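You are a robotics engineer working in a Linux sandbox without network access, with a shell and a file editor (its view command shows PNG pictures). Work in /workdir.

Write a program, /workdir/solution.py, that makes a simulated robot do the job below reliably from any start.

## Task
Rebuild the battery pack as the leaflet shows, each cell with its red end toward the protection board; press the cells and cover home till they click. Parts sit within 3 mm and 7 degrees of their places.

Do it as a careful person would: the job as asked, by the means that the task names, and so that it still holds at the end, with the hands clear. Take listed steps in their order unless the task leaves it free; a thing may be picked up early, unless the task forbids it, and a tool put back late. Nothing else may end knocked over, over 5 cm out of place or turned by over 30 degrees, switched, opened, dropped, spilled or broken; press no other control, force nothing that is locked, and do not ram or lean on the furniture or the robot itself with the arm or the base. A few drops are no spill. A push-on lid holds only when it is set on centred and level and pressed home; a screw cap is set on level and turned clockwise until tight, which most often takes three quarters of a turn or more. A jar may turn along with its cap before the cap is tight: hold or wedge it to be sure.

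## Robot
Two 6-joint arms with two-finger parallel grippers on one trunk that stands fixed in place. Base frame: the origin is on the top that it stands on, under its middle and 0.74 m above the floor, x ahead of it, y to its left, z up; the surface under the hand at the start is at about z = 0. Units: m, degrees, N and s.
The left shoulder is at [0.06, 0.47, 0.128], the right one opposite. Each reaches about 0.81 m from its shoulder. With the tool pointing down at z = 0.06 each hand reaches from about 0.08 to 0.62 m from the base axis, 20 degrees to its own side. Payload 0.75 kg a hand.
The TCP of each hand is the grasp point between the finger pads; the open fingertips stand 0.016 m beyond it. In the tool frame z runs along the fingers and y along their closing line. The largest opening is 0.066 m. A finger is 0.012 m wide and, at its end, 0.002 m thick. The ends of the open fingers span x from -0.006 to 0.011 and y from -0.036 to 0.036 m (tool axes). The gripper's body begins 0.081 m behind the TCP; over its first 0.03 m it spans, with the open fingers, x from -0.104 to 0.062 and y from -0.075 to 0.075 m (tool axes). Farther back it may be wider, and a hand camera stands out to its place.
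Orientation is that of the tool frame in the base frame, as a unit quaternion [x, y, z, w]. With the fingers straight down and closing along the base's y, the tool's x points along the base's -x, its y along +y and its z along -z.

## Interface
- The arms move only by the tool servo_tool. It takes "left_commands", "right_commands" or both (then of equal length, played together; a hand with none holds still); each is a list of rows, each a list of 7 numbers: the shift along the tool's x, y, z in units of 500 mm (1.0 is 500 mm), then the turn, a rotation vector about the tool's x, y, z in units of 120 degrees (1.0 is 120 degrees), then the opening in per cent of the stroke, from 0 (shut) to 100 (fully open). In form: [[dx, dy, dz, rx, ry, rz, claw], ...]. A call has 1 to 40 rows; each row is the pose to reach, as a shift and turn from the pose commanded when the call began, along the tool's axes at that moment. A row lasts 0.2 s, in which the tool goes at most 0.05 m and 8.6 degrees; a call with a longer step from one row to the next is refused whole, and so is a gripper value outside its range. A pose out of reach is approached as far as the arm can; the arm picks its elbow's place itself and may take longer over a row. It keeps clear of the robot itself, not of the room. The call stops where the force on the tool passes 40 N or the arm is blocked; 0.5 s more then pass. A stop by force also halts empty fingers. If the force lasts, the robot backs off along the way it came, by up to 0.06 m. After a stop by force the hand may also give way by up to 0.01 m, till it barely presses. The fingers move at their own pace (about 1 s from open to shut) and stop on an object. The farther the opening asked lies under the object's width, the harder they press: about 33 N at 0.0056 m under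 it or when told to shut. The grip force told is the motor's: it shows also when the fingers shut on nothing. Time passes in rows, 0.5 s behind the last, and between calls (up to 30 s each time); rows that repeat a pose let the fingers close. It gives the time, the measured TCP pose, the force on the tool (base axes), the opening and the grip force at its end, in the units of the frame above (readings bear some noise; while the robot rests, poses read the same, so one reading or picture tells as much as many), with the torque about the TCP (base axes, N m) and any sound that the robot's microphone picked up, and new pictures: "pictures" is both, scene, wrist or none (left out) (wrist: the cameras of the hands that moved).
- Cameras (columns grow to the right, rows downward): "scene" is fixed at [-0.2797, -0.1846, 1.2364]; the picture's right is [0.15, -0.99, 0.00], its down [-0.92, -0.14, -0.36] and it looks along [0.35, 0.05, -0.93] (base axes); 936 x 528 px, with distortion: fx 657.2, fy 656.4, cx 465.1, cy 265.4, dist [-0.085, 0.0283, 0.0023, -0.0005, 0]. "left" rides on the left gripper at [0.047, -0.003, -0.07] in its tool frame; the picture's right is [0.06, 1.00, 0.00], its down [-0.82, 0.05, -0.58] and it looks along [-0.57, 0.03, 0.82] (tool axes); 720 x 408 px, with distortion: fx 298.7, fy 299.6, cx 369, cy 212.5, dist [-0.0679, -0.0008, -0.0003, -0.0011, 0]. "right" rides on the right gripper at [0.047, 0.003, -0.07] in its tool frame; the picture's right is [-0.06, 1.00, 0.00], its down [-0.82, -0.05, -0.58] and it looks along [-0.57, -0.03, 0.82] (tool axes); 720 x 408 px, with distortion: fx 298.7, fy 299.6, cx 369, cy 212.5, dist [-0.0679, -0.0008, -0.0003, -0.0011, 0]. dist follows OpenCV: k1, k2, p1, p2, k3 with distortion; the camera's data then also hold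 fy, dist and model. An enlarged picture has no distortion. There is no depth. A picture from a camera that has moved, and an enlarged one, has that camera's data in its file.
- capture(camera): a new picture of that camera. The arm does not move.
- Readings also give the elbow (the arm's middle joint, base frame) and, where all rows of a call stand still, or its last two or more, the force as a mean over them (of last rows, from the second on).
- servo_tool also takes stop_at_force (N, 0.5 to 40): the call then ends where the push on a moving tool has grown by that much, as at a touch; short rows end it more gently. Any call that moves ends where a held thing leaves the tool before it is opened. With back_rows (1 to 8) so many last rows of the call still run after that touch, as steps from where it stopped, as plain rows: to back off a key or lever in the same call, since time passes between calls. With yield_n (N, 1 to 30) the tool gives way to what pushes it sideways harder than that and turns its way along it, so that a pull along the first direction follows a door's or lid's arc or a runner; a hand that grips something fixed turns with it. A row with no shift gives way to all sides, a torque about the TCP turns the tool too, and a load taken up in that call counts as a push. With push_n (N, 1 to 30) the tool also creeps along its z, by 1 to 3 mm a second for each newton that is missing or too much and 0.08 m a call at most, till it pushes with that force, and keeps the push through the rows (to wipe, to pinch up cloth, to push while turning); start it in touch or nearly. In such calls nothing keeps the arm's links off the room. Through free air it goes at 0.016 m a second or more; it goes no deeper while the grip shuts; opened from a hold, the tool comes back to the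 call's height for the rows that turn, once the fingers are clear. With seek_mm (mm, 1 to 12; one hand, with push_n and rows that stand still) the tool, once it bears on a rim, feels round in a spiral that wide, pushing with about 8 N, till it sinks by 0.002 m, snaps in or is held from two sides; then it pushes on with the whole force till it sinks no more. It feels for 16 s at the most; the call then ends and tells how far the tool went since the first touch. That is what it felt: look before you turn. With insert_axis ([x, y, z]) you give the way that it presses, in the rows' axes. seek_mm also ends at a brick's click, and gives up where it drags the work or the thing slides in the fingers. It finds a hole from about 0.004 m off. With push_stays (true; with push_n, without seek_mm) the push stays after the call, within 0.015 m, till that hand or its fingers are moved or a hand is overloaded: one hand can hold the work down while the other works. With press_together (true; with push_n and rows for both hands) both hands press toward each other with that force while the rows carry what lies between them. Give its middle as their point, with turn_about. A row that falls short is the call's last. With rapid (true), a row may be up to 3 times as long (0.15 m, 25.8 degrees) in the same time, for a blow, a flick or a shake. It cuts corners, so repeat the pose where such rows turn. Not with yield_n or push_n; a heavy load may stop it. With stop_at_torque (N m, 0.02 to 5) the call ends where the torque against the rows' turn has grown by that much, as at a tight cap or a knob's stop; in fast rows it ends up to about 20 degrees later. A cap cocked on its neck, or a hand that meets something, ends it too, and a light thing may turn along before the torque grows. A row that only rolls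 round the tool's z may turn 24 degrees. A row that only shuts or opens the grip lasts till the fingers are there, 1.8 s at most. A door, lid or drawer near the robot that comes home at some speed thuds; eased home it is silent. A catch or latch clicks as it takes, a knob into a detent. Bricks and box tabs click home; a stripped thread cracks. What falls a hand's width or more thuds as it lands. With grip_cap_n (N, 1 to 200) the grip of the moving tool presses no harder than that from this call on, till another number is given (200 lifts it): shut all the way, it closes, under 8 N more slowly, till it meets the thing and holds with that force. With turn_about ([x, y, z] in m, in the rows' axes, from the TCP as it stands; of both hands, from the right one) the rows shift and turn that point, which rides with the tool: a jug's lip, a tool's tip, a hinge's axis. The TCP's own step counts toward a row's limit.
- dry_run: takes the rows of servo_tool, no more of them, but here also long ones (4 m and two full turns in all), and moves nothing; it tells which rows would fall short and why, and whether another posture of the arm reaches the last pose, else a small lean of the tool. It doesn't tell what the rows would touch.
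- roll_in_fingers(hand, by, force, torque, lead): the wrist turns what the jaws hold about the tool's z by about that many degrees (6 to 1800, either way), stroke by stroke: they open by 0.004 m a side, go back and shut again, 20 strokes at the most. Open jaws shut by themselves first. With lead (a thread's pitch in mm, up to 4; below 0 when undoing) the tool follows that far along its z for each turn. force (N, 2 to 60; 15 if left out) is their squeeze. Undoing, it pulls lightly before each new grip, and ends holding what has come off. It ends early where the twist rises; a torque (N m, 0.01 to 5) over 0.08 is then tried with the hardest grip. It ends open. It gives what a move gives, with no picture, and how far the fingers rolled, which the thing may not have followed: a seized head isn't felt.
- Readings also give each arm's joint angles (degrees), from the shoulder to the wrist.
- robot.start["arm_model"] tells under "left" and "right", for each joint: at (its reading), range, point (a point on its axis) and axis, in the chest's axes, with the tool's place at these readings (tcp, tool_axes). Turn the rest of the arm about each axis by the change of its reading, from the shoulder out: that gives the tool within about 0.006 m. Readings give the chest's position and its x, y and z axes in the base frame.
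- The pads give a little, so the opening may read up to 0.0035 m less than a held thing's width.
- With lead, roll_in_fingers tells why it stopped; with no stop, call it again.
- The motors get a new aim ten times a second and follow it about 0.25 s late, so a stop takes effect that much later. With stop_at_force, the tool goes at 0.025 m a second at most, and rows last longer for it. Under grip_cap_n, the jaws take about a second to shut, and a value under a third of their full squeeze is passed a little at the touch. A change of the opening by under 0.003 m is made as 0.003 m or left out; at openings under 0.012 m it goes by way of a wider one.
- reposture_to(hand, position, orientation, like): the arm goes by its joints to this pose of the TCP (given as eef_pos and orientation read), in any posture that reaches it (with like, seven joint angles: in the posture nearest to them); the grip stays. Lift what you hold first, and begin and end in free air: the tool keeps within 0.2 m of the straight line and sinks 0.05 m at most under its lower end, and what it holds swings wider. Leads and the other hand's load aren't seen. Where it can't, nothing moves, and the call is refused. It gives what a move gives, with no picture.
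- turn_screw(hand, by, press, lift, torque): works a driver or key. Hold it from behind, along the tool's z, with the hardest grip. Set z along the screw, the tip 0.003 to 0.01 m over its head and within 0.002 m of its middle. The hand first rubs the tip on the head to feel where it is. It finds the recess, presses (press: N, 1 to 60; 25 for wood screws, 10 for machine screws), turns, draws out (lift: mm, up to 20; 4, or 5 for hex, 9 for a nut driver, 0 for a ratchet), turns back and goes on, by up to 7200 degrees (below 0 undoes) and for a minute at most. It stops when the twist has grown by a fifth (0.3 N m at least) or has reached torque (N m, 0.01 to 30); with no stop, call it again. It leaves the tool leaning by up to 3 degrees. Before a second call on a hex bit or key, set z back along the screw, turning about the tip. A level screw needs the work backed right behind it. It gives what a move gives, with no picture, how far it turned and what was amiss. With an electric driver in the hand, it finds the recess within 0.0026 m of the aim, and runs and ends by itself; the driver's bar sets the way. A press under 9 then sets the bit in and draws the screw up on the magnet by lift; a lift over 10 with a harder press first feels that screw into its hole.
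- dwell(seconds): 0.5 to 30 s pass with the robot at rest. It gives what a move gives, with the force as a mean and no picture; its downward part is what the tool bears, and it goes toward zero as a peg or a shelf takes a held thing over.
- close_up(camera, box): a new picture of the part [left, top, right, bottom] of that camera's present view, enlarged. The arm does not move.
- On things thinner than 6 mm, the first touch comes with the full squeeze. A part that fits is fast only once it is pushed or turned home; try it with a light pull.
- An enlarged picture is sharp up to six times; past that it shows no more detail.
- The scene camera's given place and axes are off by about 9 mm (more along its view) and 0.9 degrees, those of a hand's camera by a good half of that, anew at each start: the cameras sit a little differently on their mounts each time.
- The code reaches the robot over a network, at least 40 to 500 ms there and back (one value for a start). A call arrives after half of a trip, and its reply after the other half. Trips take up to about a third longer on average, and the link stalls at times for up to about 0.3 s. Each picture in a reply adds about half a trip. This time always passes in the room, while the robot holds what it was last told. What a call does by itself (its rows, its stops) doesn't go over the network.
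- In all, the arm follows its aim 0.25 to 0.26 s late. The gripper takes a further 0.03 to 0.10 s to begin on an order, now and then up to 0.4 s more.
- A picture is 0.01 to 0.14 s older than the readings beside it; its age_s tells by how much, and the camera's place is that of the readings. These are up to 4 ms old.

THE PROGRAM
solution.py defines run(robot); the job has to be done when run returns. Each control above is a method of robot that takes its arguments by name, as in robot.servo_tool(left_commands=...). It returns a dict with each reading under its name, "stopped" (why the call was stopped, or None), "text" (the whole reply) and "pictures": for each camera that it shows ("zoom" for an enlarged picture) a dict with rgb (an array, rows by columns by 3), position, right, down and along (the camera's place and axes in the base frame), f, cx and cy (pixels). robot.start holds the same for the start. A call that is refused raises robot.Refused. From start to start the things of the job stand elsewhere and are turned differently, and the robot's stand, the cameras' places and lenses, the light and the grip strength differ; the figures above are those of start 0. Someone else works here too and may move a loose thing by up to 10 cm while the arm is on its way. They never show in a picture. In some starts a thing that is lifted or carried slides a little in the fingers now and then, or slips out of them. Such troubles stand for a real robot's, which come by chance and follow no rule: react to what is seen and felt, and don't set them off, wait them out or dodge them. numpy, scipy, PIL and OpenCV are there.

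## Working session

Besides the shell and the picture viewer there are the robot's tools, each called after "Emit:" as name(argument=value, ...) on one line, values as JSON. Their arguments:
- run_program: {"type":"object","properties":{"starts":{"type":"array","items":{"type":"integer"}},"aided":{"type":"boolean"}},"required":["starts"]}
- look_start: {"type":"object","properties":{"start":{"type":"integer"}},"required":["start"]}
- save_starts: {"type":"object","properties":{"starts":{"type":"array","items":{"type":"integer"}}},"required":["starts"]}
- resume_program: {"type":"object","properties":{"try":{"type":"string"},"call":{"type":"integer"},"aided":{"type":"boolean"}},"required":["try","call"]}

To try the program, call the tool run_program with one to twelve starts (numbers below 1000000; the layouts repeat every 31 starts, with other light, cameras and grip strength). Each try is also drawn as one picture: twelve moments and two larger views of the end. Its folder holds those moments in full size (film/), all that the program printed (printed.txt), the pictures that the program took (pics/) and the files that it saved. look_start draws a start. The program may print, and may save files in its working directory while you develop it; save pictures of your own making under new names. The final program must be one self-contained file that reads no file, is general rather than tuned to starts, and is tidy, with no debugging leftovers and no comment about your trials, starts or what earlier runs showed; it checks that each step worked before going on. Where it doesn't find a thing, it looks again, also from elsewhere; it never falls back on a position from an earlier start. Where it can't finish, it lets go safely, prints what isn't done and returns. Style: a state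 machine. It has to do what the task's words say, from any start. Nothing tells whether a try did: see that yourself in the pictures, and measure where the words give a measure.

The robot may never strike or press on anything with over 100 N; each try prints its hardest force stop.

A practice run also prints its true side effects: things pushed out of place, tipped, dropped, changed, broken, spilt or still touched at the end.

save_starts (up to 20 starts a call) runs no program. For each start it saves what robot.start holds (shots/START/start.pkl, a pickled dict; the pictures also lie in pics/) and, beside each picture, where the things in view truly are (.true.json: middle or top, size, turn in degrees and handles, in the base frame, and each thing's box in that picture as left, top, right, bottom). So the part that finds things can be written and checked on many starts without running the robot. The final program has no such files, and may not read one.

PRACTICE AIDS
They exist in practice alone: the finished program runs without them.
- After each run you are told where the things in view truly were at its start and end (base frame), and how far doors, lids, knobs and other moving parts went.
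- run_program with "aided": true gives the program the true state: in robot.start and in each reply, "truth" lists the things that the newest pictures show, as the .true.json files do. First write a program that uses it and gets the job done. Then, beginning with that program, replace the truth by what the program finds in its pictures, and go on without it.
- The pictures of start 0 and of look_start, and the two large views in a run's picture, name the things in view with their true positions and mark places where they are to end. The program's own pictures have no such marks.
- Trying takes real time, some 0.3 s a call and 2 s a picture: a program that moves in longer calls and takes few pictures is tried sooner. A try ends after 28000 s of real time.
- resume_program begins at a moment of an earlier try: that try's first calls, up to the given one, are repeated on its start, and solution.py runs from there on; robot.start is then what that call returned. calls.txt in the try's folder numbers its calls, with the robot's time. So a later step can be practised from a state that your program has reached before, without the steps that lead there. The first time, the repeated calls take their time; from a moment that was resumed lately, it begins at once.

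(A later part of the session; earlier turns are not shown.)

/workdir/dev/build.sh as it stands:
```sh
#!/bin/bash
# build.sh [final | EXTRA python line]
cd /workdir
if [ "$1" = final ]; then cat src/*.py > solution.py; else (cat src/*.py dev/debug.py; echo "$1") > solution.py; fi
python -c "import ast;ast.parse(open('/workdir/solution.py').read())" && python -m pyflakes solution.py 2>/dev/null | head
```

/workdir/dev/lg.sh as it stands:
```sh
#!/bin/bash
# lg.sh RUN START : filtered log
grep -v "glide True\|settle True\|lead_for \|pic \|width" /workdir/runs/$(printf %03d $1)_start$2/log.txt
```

Emit:
run_program(starts=[310009,310011,310015,310012,310014,310008], aided=true)

```text
start 310009: the program ran to its end; ended at 1281 s after 700 calls; force stops 0; side effects: none; picture: runs/028_start310009/film.png
truly, at the start (base frame, m): green protection board middle [0.085, -0.247, 0.01], turned -136.0 degrees; green cell middle [0.151, 0.1, 0.015], turned -90.0 degrees; green cell middle [0.111, 0.007, 0.014], turned 18.0 degrees; green cell middle [0.137, -0.06, 0.016], turned -36.0 degrees; green cell middle [0.137, -0.208, 0.014], turned -179.0 degrees; green cell middle [0.233, 0.118, 0.014], turned 9.0 degrees; green cell middle [0.339, 0.124, 0.014], turned 135.0 degrees; battery cover middle [0.321, -0.07, 0.014], turned -90.0 degrees; battery shell middle [0.233, -0.05, 0.019], turned -90.0 degrees; beige kit board middle [0.233, -0.05, 0.006], turned -90.0 degrees; battery leaflet middle [0.478, -0.05, 0.133], turned -90.0 degrees; grey tray middle [0.338, 0.325, 0.02], turned -90.0 degrees; yellow cloth middle [0.346, 0.346, 0.023], its own corners [[0.367, 0.235, 0.005], [0.377, 0.349, 0.005], [0.267, 0.422, 0.005], [0.401, 0.314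, 0.005]], 21% lying open
truly, at the end (base frame, m): green protection board middle [0.233, -0.154, 0.028], turned -90.0 degrees; green cell middle [0.218, -0.037, 0.026], turned -90.0 degrees; green cell middle [0.218, 0.032, 0.026], turned -90.0 degrees; green cell middle [0.218, -0.106, 0.026], turned -90.0 degrees; green cell middle [0.248, -0.106, 0.026], turned -90.0 degrees; green cell middle [0.248, 0.032, 0.026], turned -90.0 degrees; green cell middle [0.248, -0.037, 0.026], turned -90.0 degrees; battery cover middle [0.275, -0.048, 0.028], turned -89.0 degrees; yellow cloth middle [0.346, 0.346, 0.023], its own corners [[0.367, 0.235, 0.005], [0.377, 0.349, 0.005], [0.267, 0.422, 0.005], [0.401, 0.314, 0.005]], 21% lying open; grey tray middle [0.338, 0.325, 0.02], turned -90.0 degrees
Stopped because a part was not found. Not done: cover.
be su ca ca se ch re su se ch re su se ch re su se ch ba ch ch pr ch pr ch pr ch pr ch pr ch pr ch in ta re su se ch ta re su se ch su se ch su se ch fi  117 pics 700 calls

start 310011: the program ran to its end; ended at 991 s after 595 calls; force stops 0; side effects: none; picture: runs/028_start310011/film.png
truly, at the start (base frame, m): green protection board middle [0.211, -0.297, 0.01], turned 164.0 degrees; green cell middle [0.124, 0.076, 0.014], turned -134.0 degrees; green cell middle [0.105, 0.009, 0.013], turned 0.0 degrees; green cell middle [0.019, -0.181, 0.009], turned 121.0 degrees; green cell middle [0.135, -0.215, 0.014], turned 44.0 degrees; green cell middle [0.233, 0.13, 0.015], turned 90.0 degrees; green cell middle [0.308, 0.13, 0.015], turned -90.0 degrees; battery cover middle [0.321, -0.07, 0.014], turned -90.0 degrees; battery leaflet middle [0.473, -0.044, 0.133], turned -91.0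 degrees; battery shell middle [0.233, -0.05, 0.019], turned -90.0 degrees; beige kit board middle [0.233, -0.05, 0.006], turned -90.0 degrees; grey tray middle [0.338, 0.325, 0.02], turned -90.0 degrees; yellow cloth middle [0.346, 0.347, 0.023], its own corners [[0.367, 0.235, 0.005], [0.377, 0.349, 0.005], [0.267, 0.422, 0.005], [0.401, 0.314, 0.005]], 21% lying open
truly, at the end (base frame, m): green protection board middle [0.234, -0.153, 0.028], turned 90.0 degrees; green cell middle [0.248, -0.036, 0.026], turned -90.0 degrees; green cell middle [0.248, 0.033, 0.026], turned -90.0 degrees; battery cover middle [0.233, -0.049, 0.029], turned -90.0 degrees; yellow cloth middle [0.346, 0.347, 0.023], its own corners [[0.367, 0.235, 0.005], [0.377, 0.349, 0.005], [0.267, 0.422, 0.005], [0.401, 0.314, 0.005]], 21% lying open; grey tray middle [0.338, 0.325, 0.02], turned -90.0 degrees
The pack is assembled.
be su ca ca se ch re su se ch re su se ch re su se ch ba ch ch pr ch pr ch ch ch pr ch pr ch pr ch pr ch pr ch in ta re su se ch ta re su se ch ta lo su se ch ta pr ch fi  79 pics 595 calls

start 310015: the program ran to its end; ended at 831 s after 356 calls; force stops 0; side effects: none; picture: runs/028_start310015/film.png
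truly, at the start (base frame, m): green protection board middle [0.102, -0.186, 0.01], turned -78.0 degrees; green cell middle [0.097, 0.216, 0.016], turned 52.0 degrees; green cell middle [0.049, 0.14, 0.009], turned -94.0 degrees; green cell middle [0.068, 0.068, 0.015], turned 12.0 degrees; green cell middle [0.102, -0.114, 0.015], turned 81.0 degrees; green cell middle [0.216, 0.241, 0.014], turned 86.0 degrees; green cell middle [0.283, 0.264, 0.014], turned 175.0 degrees; battery cover middle [0.271, 0.03, 0.014], turned -90.0 degrees; battery leaflet middle [0.428, 0.05, 0.133], turned -90.0 degrees; yellow cloth middle [0.296, 0.447, 0.023], its own corners [[0.317, 0.335, 0.005], [0.327, 0.449, 0.005], [0.217, 0.522, 0.005], [0.351, 0.414, 0.005]], 21% lying open; grey tray middle [0.288, 0.425, 0.02], turned -90.0 degrees; battery shell middle [0.183, 0.05, 0.019], turned -90.0 degrees; beige kit board middle [0.183, 0.05, 0.006], turned -90.0 degrees
truly, at the end (base frame, m): green protection board middle [0.129, -0.159, 0.015], turned -175.0 degrees; green cell middle [0.097, 0.216, 0.016], turned 52.0 degrees; green cell middle [0.049, 0.14, 0.009], turned -94.0 degrees; green cell middle [0.068, 0.068, 0.015], turned 12.0 degrees; green cell middle [0.103, -0.114, 0.015], turned 80.0 degrees; green cell middle [0.216, 0.241, 0.014], turned 86.0 degrees; green cell middle [0.283, 0.264, 0.014], turned 175.0 degrees; battery cover middle [0.271, 0.03, 0.014], turned -90.0 degrees; yellow cloth middle [0.296, 0.447, 0.023], its own corners [[0.317, 0.335, 0.005], [0.327, 0.449, 0.005], [0.217, 0.522, 0.005], [0.351, 0.414, 0.005]], 21% lying open; grey tray middle [0.288, 0.425, 0.02], turned -90.0 degrees
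Stopped because a part was not found. Not done: protection board, cell 1 of the far row, cell 2 of the far row, cell 3 of the far row, cell 1 of the near row, cell 2 of the near row, cell 3 of the near row, cover.
be su ca ca se ch re su se ch re su se ch su se ch su se ch fi  83 pics 356 calls

start 310012: the program ran to its end; ended at 958 s after 544 calls; force stops 0; side effects: none; picture: runs/028_start310012/film.png
truly, at the start (base frame, m): green protection board middle [0.28, -0.251, 0.01], turned 119.0 degrees; green cell middle [0.17, 0.144, 0.014], turned -85.0 degrees; green cell middle [0.201, 0.05, 0.015], turned 90.0 degrees; green cell middle [0.086, -0.006, 0.009], turned -102.0 degrees; green cell middle [0.201, -0.15, 0.015], turned 90.0 degrees; green cell middle [0.283, 0.18, 0.015], turned 90.0 degrees; green cell middle [0.361, 0.171, 0.014], turned 15.0 degrees; battery cover middle [0.371, -0.02, 0.014], turned -90.0 degrees; battery shell middle [0.283, 0.0, 0.019], turned -90.0 degrees; beige kit board middle [0.283, 0.0, 0.006], turned -90.0 degrees; battery leaflet middle [0.526, 0.002, 0.133], turned -91.0 degrees; grey tray middle [0.388, 0.375, 0.02], turned -90.0 degrees; yellow cloth middle [0.396, 0.397, 0.023], its own corners [[0.417, 0.285, 0.005], [0.427, 0.399, 0.005], [0.317, 0.472, 0.005], [0.451, 0.364, 0.005]], 21% lying open
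truly, at the end (base frame, m): green protection board middle [0.284, -0.103, 0.028], turned -90.0 degrees; green cell middle [0.298, 0.013, 0.026], turned -90.0 degrees; green cell middle [0.268, 0.082, 0.026], turned -89.0 degrees; battery cover middle [0.283, 0.0, 0.029], turned -90.0 degrees; yellow cloth middle [0.396, 0.397, 0.023], its own corners [[0.417, 0.285, 0.005], [0.427, 0.399, 0.005], [0.317, 0.472, 0.005], [0.451, 0.364, 0.005]], 21% lying open; grey tray middle [0.388, 0.375, 0.02], turned -90.0 degrees
The pack is assembled.
be su ca ca se ch re su se ch re su se ch re su se ch lo su se ch re su se ch ch ch pr ch pr ch pr ch pr ch pr ch pr ch in ta re su se ch ta re su se ch ta pr ch fi  70 pics 544 calls

start 310014: the program ran to its end; ended at 760 s after 423 calls; force stops 0; side effects: none; picture: runs/028_start310014/film.png
truly, at the start (base frame, m): green protection board middle [0.262, -0.301, 0.015], turned 156.0 degrees; green cell middle [0.15, 0.022, 0.009], turned 82.0 degrees; green cell middle [0.201, -0.05, 0.015], turned 90.0 degrees; green cell middle [0.2, -0.129, 0.016], turned 73.0 degrees; green cell middle [0.173, -0.27, 0.014], turned 34.0 degrees; green cell middle [0.269, 0.088, 0.014], turned 164.0 degrees; green cell middle [0.375, 0.079, 0.014], turned -3.0 degrees; battery cover middle [0.371, -0.12, 0.014], turned -90.0 degrees; yellow cloth middle [0.396, 0.296, 0.023], its own corners [[0.417, 0.185, 0.005], [0.427, 0.299, 0.005], [0.317, 0.372, 0.005], [0.451, 0.264, 0.005]], 21% lying open; grey tray middle [0.388, 0.275, 0.02], turned -90.0 degrees; battery shell middle [0.283, -0.1, 0.019], turned -90.0 degrees; beige kit board middle [0.283, -0.1, 0.006], turned -90.0 degrees; battery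 leaflet middle [0.528, -0.1, 0.133], turned -90.0 degrees
truly, at the end (base frame, m): green protection board middle [0.283, -0.203, 0.028], turned 90.0 degrees; green cell middle [0.268, -0.087, 0.026], turned -89.0 degrees; green cell middle [0.298, -0.018, 0.026], turned -90.0 degrees; battery cover middle [0.283, -0.1, 0.029], turned -90.0 degrees; yellow cloth middle [0.396, 0.296, 0.023], its own corners [[0.417, 0.185, 0.005], [0.427, 0.299, 0.005], [0.317, 0.372, 0.005], [0.451, 0.264, 0.005]], 21% lying open; grey tray middle [0.388, 0.275, 0.02], turned -90.0 degrees; battery shell middle [0.283, -0.1, 0.019], turned -90.0 degrees
The pack is assembled.
be su ca ca se ch re su se ch re su se ch re su se ch ch ch pr ch pr ch pr ch pr ch pr ch pr ch in ta re su se ch ta re su se ch ta pr ch fi  54 pics 423 calls

start 310008: the program ran to its end; ended at 838 s after 479 calls; force stops 0; side effects: none; picture: runs/028_start310008/film.png
truly, at the start (base frame, m): green protection board middle [0.213, -0.281, 0.013], turned 31.0 degrees; green cell middle [0.151, 0.1, 0.015], turned -90.0 degrees; green cell middle [0.117, 0.021, 0.014], turned -48.0 degrees; green cell middle [0.149, -0.161, 0.014], turned 21.0 degrees; green cell middle [0.115, -0.223, 0.014], turned 136.0 degrees; green cell middle [0.233, 0.13, 0.015], turned 90.0 degrees; green cell middle [0.316, 0.132, 0.014], turned -147.0 degrees; battery cover middle [0.321, -0.07, 0.014], turned -90.0 degrees; battery shell middle [0.233, -0.05, 0.019], turned -90.0 degrees; beige kit board middle [0.233, -0.05, 0.006], turned -90.0 degrees; battery leaflet middle [0.48, -0.063, 0.133], turned -92.0 degrees; grey tray middle [0.338, 0.325, 0.02], turned -90.0 degrees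; yellow cloth middle [0.346, 0.347, 0.023], its own corners [[0.367, 0.235, 0.005], [0.377, 0.349, 0.005], [0.267, 0.422, 0.005], [0.401, 0.314, 0.005]], 21% lying open
truly, at the end (base frame, m): green protection board middle [0.233, -0.154, 0.028], turned -90.0 degrees; green cell middle [0.218, -0.037, 0.026], turned -90.0 degrees; green cell middle [0.218, -0.106, 0.026], turned -90.0 degrees; green cell middle [0.248, -0.037, 0.026], turned -91.0 degrees; green cell middle [0.248, 0.032, 0.026], turned -90.0 degrees; battery cover middle [0.233, -0.05, 0.029], turned -90.0 degrees; yellow cloth middle [0.346, 0.347, 0.023], its own corners [[0.367, 0.235, 0.005], [0.377, 0.349, 0.005], [0.267, 0.422, 0.005], [0.401, 0.314, 0.005]], 21% lying open; grey tray middle [0.338, 0.325, 0.02], turned -90.0 degrees
The pack is assembled.
be su ca ca se ch re su se ch re su se ch re su se ch ch ch re su se ch pr ch pr ch pr ch pr ch pr ch re su se ch pr ch in ta re su se ch ta re su se ch ta pr ch fi  56 pics 479 calls
```

```bash
cd /workdir/dev; ./lg.sh 28 310015 | sed -n '/> choose/,$p' | cut -c1-260 | head -70; echo; ./lg.sh 28 310009 | tail -50 | cut -c1-260
```

```text
> choose call 41
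   plan protection board right 2.62 (237.5 -81.0 -0.0|y-78.2 p0.0 r0.0) (237.5 -81.0 9.0|t12) try 1 twist 0
> approach call 41
   refine_part (235.8 -80.6 0.0|y-77.7 p-0.4 r-0.2) 0.99/348(e0.96/110)
   plan right 2.71 (235.9 -80.6 9.0|t12)
> grasp call 46
      grip True 0 7.80 (235.9 -82.0 8.5|t12)
> carry call 55
   DROP protection board 3 10
   refine_held None 0.16/189(e0.18/82) 0.18/188(e0.16/86) 0.14/190(e0.18/76) 0.25/238(e0.22/89) 0.09/173(e0.16/74) 0.28/235(e0.27/92)
> recover call 58
      grip True 19.80 20.00 (104.0 -0.7 51.0|t12)
> survey call 60
   find_shell (0.2 -0.4 1.2|y0.0 p-0.0 r-0.1) 0.81/627(e0.86/220) 0.44/623(e0.09/220) 0.38/637(e0.07/224)
   loose ce(-167.4 -85.7 14.1|y142.4 p0.0 r0.0) ce(165.2 -80.2 14.1|y171.9 p-0.0 r0.0) ce(-89.6 -133.9 9.1|y-6.4 p-0.0 r-0.0) ce(-192.2 34.0 14.1|y174.7 p-0.1 r0.0) ce(-18.7 -115.3 14.1|y100.5 p0.0 r0.0) ce(-216.0 100.3 14.1|y-92.1 p-0.0 r0.0) co(20.1 89.1 4.8
> search call 63
   loose ce(-167.4 -85.7 14.1|y142.4 p0.0 r0.0) ce(165.2 -80.2 14.1|y171.9 p-0.0 r0.0) ce(-89.6 -133.9 9.1|y-6.4 p-0.0 r-0.0) ce(-192.2 34.0 14.1|y174.7 p-0.1 r0.0) ce(-18.7 -115.3 14.1|y100.5 p0.0 r0.0) ce(-216.0 100.3 14.1|y-92.1 p-0.0 r0.0) co(20.1 89.1 4.8
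> choose call 71
   plan protection board right 12.87 (194.5 -68.0 4.3|y111.7 p-0.6 r0.0) (194.5 -67.9 13.3|t13) try 2 twist 0
> approach call 71
   refine_part (189.1 -64.9 12.2|y107.2 p-2.0 r5.2) 0.51/261(e0.42/60) 0.60/256(e0.43/69) 0.47/236(e0.36/58) 0.48/292(e0.34/97) 0.60/249(e0.43/70) 0.46/212(e0.46/65)
   plan right 2.38 (189.8 -64.4 21.2|t11)
> grasp call 77
      grip True 0 7.80 (190.6 -65.2 20.8|t11)
> carry call 85
   DROP protection board 0 8
   refine_held None 0.23/188(e0.18/87) 0.26/250(e0.17/88) 0.24/267(e0.20/84) 0.26/232(e0.19/80) 0.31/210(e0.20/69) 0.30/246(e0.28/101)
> recover call 88
      grip True 19.80 20.00 (106.6 -0.8 54.0|t8)
> survey call 90
   find_shell (0.2 -0.4 1.2|y0.0 p-0.0 r-0.1) 0.81/627(e0.85/220) 0.43/623(e0.08/220) 0.37/637(e0.07/224)
   loose ce(165.3 -80.1 14.1|y170.4 p-0.0 r0.0) ce(-167.4 -85.7 14.1|y142.4 p0.0 r0.0) ce(-89.7 -133.9 9.1|y-6.4 p-0.0 r-0.0) ce(-18.8 -115.4 14.1|y100.1 p0.0 r0.0) ce(-192.3 34.3 14.1|y174.1 p-0.1 r0.0) ce(-215.8 100.3 14.1|y-92.1 p-0.0 r0.0) co(20.1 89.1 4.8
> search call 93
   loose ce(165.3 -80.1 14.1|y170.4 p-0.0 r0.0) ce(-167.4 -85.7 14.1|y142.4 p0.0 r0.0) ce(-89.7 -133.9 9.1|y-6.4 p-0.0 r-0.0) ce(-18.8 -115.4 14.1|y100.1 p0.0 r0.0) ce(-192.3 34.3 14.1|y174.1 p-0.1 r0.0) ce(-215.8 100.3 14.1|y-92.1 p-0.0 r0.0) co(20.1 89.1 4.8
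> choose call 179
   plan protection board right 2.38 (189.1 -64.9 12.2|y107.2 p-2.0 r5.2) (189.8 -64.4 21.2|t11) try 2 twist 0
> survey call 179
   find_shell (0.2 -0.4 1.3|y0.0 p-0.0 r-0.1) 0.80/627(e0.85/220) 0.44/623(e0.09/220) 0.38/637(e0.07/224)
   loose ce(165.3 -80.1 14.1|y170.4 p-0.0 r0.0) ce(-167.4 -85.7 14.1|y142.3 p0.0 r0.0) ce(-89.6 -133.9 9.1|y-6.5 p-0.0 r-0.0) ce(-192.2 34.0 14.1|y174.6 p-0.1 r0.0) ce(-18.8 -115.4 14.1|y99.9 p0.0 r0.0) ce(-216.1 100.3 14.1|y-92.0 p-0.0 r0.0) co(20.1 89.1 4.8|
> search call 181
   loose ce(165.3 -80.1 14.1|y170.4 p-0.0 r0.0) ce(-167.4 -85.7 14.1|y142.3 p0.0 r0.0) ce(-89.6 -133.9 9.1|y-6.5 p-0.0 r-0.0) ce(-192.2 34.0 14.1|y174.6 p-0.1 r0.0) ce(-18.8 -115.4 14.1|y99.9 p0.0 r0.0) ce(-216.1 100.3 14.1|y-92.0 p-0.0 r0.0) co(20.1 89.1 4.8|
> choose call 267
   plan protection board right 2.38 (189.1 -64.9 12.2|y107.2 p-2.0 r5.2) (189.8 -64.4 21.2|t11) try 2 twist 0
> survey call 267
   find_shell (0.2 -0.4 1.3|y0.0 p0.0 r-0.1) 0.81/627(e0.85/220) 0.45/623(e0.09/220) 0.38/637(e0.07/224)
   loose ce(165.3 -80.1 14.1|y170.4 p-0.0 r0.0) ce(-167.4 -85.7 14.1|y142.3 p0.0 r0.0) ce(-89.6 -133.9 9.1|y-6.4 p-0.0 r-0.0) ce(-18.8 -115.4 14.1|y100.0 p0.0 r0.0) ce(-192.2 34.3 14.1|y174.1 p-0.0 r0.0) ce(-215.8 100.3 14.1|y-92.0 p-0.0 r0.0) co(20.1 89.1 4.8
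> search call 269
   loose ce(165.3 -80.1 14.1|y170.4 p-0.0 r0.0) ce(-167.4 -85.7 14.1|y142.3 p0.0 r0.0) ce(-89.6 -133.9 9.1|y-6.4 p-0.0 r-0.0) ce(-18.8 -115.4 14.1|y100.0 p0.0 r0.0) ce(-192.2 34.3 14.1|y174.1 p-0.0 r0.0) ce(-215.8 100.3 14.1|y-92.0 p-0.0 r0.0) co(20.1 89.1 4.8
> choose call 355
   plan protection board right 2.38 (189.1 -64.9 12.2|y107.2 p-2.0 r5.2) (189.8 -64.4 21.2|t11) try 2 twist 0
> finish call 355
cpu {'begin': 0, 'survey': 8, 'calibrate': 10, 'search': 34, 'choose': 0, 'approach': 1, 'grasp': 0, 'carry': 1, 'recover': 0, 'finish': 0}

> grasp call 396
      settle False [-0.8  1.1 -0.4] 0.28
      grip True 0 56.40 (18.6 88.5 11.1|t1)
> carry call 403
   DROP cover 1 8
   refine_held None 0.32/816(e0.00/104) 0.16/861(e0.29/105) 0.21/663(e0.17/96) 0.17/802(e0.18/94) 0.12/525(e0.44/48) 0.18/772(e0.30/87)
> recover call 406
      grip True 66.00 66.00 (-2.5 1.5 63.3|t0)
> survey call 408
   find_shell (-0.2 -0.2 0.7|y-0.0 p0.1 r-0.2) 0.75/890(e0.67/293) 0.43/903(e0.20/297) 0.37/881(e0.05/290)
   loose co(16.5 80.1 4.6|y-0.2 p0.3 r-0.1)
> search call 411
   loose co(16.5 80.1 4.6|y-0.2 p0.3 r-0.1)
> choose call 411
   plan cover right 0.00 (16.5 80.1 4.6|y-0.2 p0.3 r-0.1) (16.5 80.1 10.6|t0) try 2 twist 0
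> take_aim call 411
   fit_shell [-0.9  0.1  0.2  0.2 -0.2 -0. ] 0.94/1002(e0.78/158)
> approach call 415
   refine_part (16.6 79.8 5.0|y-0.0 p0.3 r0.2) 1.00/732(e1.00/100)
   plan right 0.04 (16.6 79.8 11.0|t0)
> grasp call 418
      grip True 0 56.40 (17.4 79.9 10.0|t0)
> carry call 426
   DROP cover 3 7
   refine_held None 0.17/815(e0.09/101) 0.25/756(e0.18/92) 0.29/763(e0.05/59) 0.26/824(e0.19/89) 0.10/527(e0.27/67) 0.17/776(e0.17/90)
> recover call 429
      grip True 66.00 66.00 (-1.7 1.1 62.8|t0)
> survey call 431
   find_shell (-0.1 -0.2 0.7|y-0.0 p0.1 r-0.2) 0.62/890(e0.62/293) 0.37/902(e0.18/294) 0.30/881(e0.05/290)
   loose
> search call 434
   loose
> choose call 521
   plan cover right 0.04 (16.6 79.8 5.0|y-0.0 p0.3 r0.2) (16.6 79.8 11.0|t0) try 2 twist 0
> survey call 521
   find_shell (-0.1 -0.2 0.6|y-0.0 p0.1 r-0.2) 0.63/890(e0.65/293) 0.36/902(e0.18/296) 0.31/881(e0.06/290)
   loose
> search call 523
   loose
> choose call 610
   plan cover right 0.04 (16.6 79.8 5.0|y-0.0 p0.3 r0.2) (16.6 79.8 11.0|t0) try 2 twist 0
> survey call 610
   find_shell (-0.2 -0.2 0.6|y-0.0 p0.1 r-0.2) 0.63/890(e0.64/293) 0.37/902(e0.18/295) 0.30/881(e0.05/290)
   loose
> search call 612
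   loose
> choose call 699
   plan cover right 0.04 (16.6 79.8 5.0|y-0.0 p0.3 r0.2) (16.6 79.8 11.0|t0) try 2 twist 0
> finish call 699
cpu {'begin': 0, 'survey': 9, 'calibrate': 10, 'search': 25, 'choose': 44, 'approach': 16, 'grasp': 0, 'carry': 3, 'recover': 0, 'lay': 0, 'back_off': 0, 'check': 0, 'press': 0, 'inspect': 1, 'take_aim': 0, 'finish': 0}
```

View /workdir/runs/028_start310015/film.png

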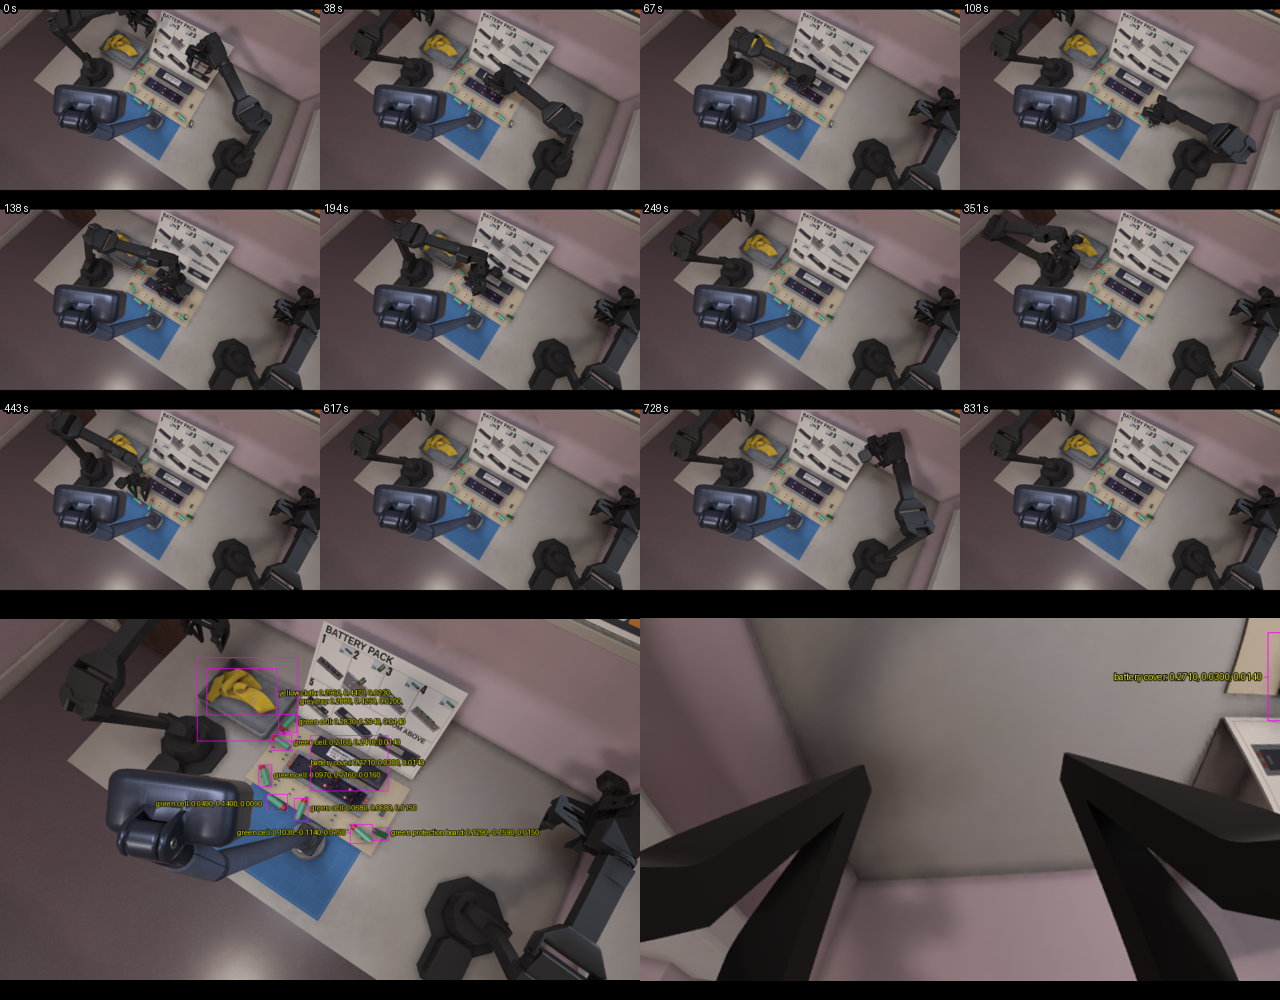

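View /workdir/runs/028_start310009/film.png

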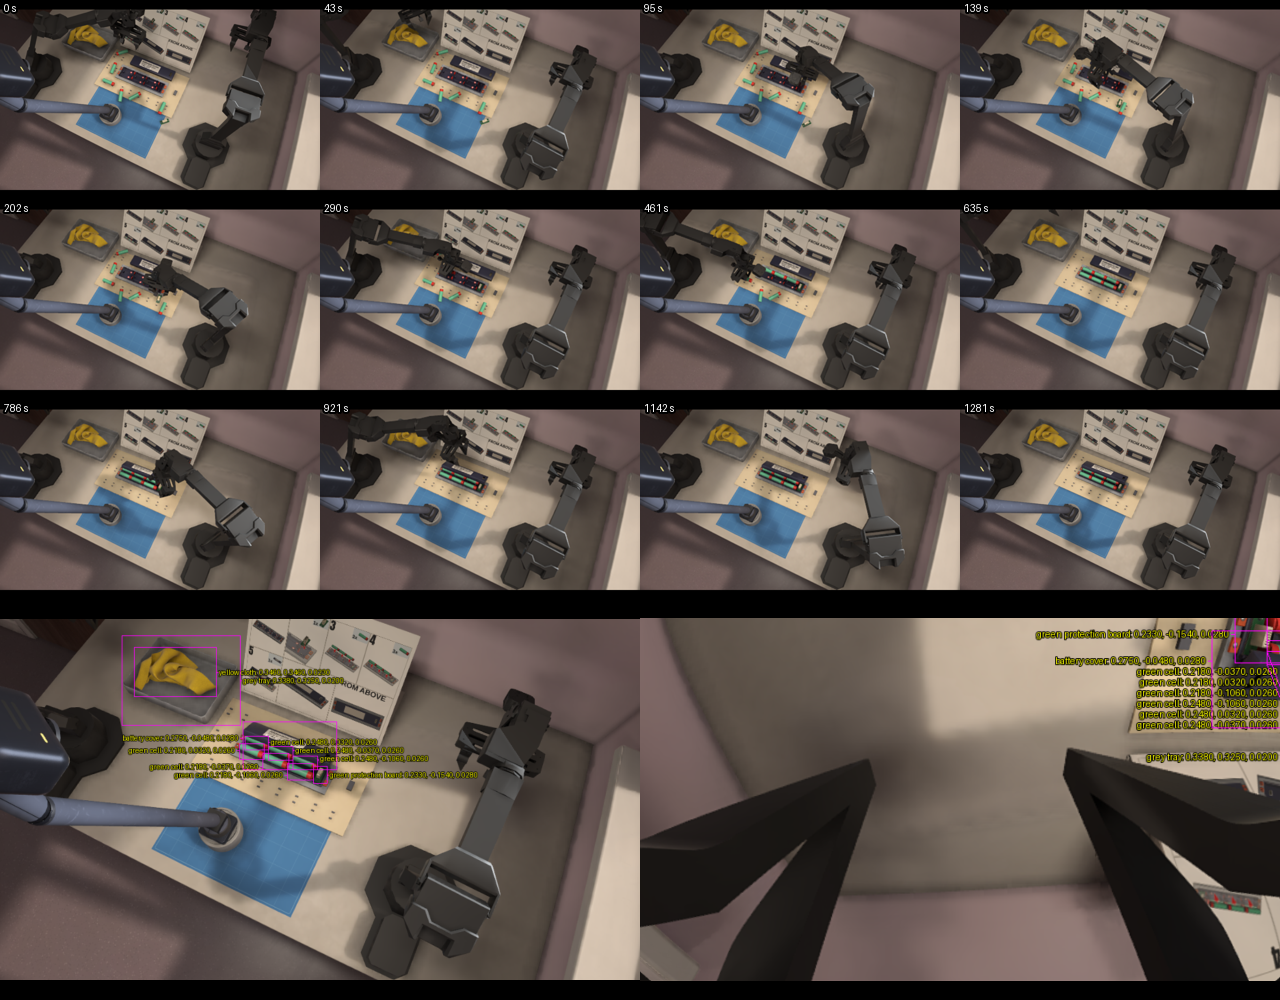

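```bash
cd /workdir/dev; ./build.sh; tail -2 ../solution.py
```

```text
        print(''.join(x[:2] + ' ' for x in _SEQ if x not in ('grasp', 'carry', 'lay', 'approach')), len(_LOG), 'pics', _N[0], 'calls')
```

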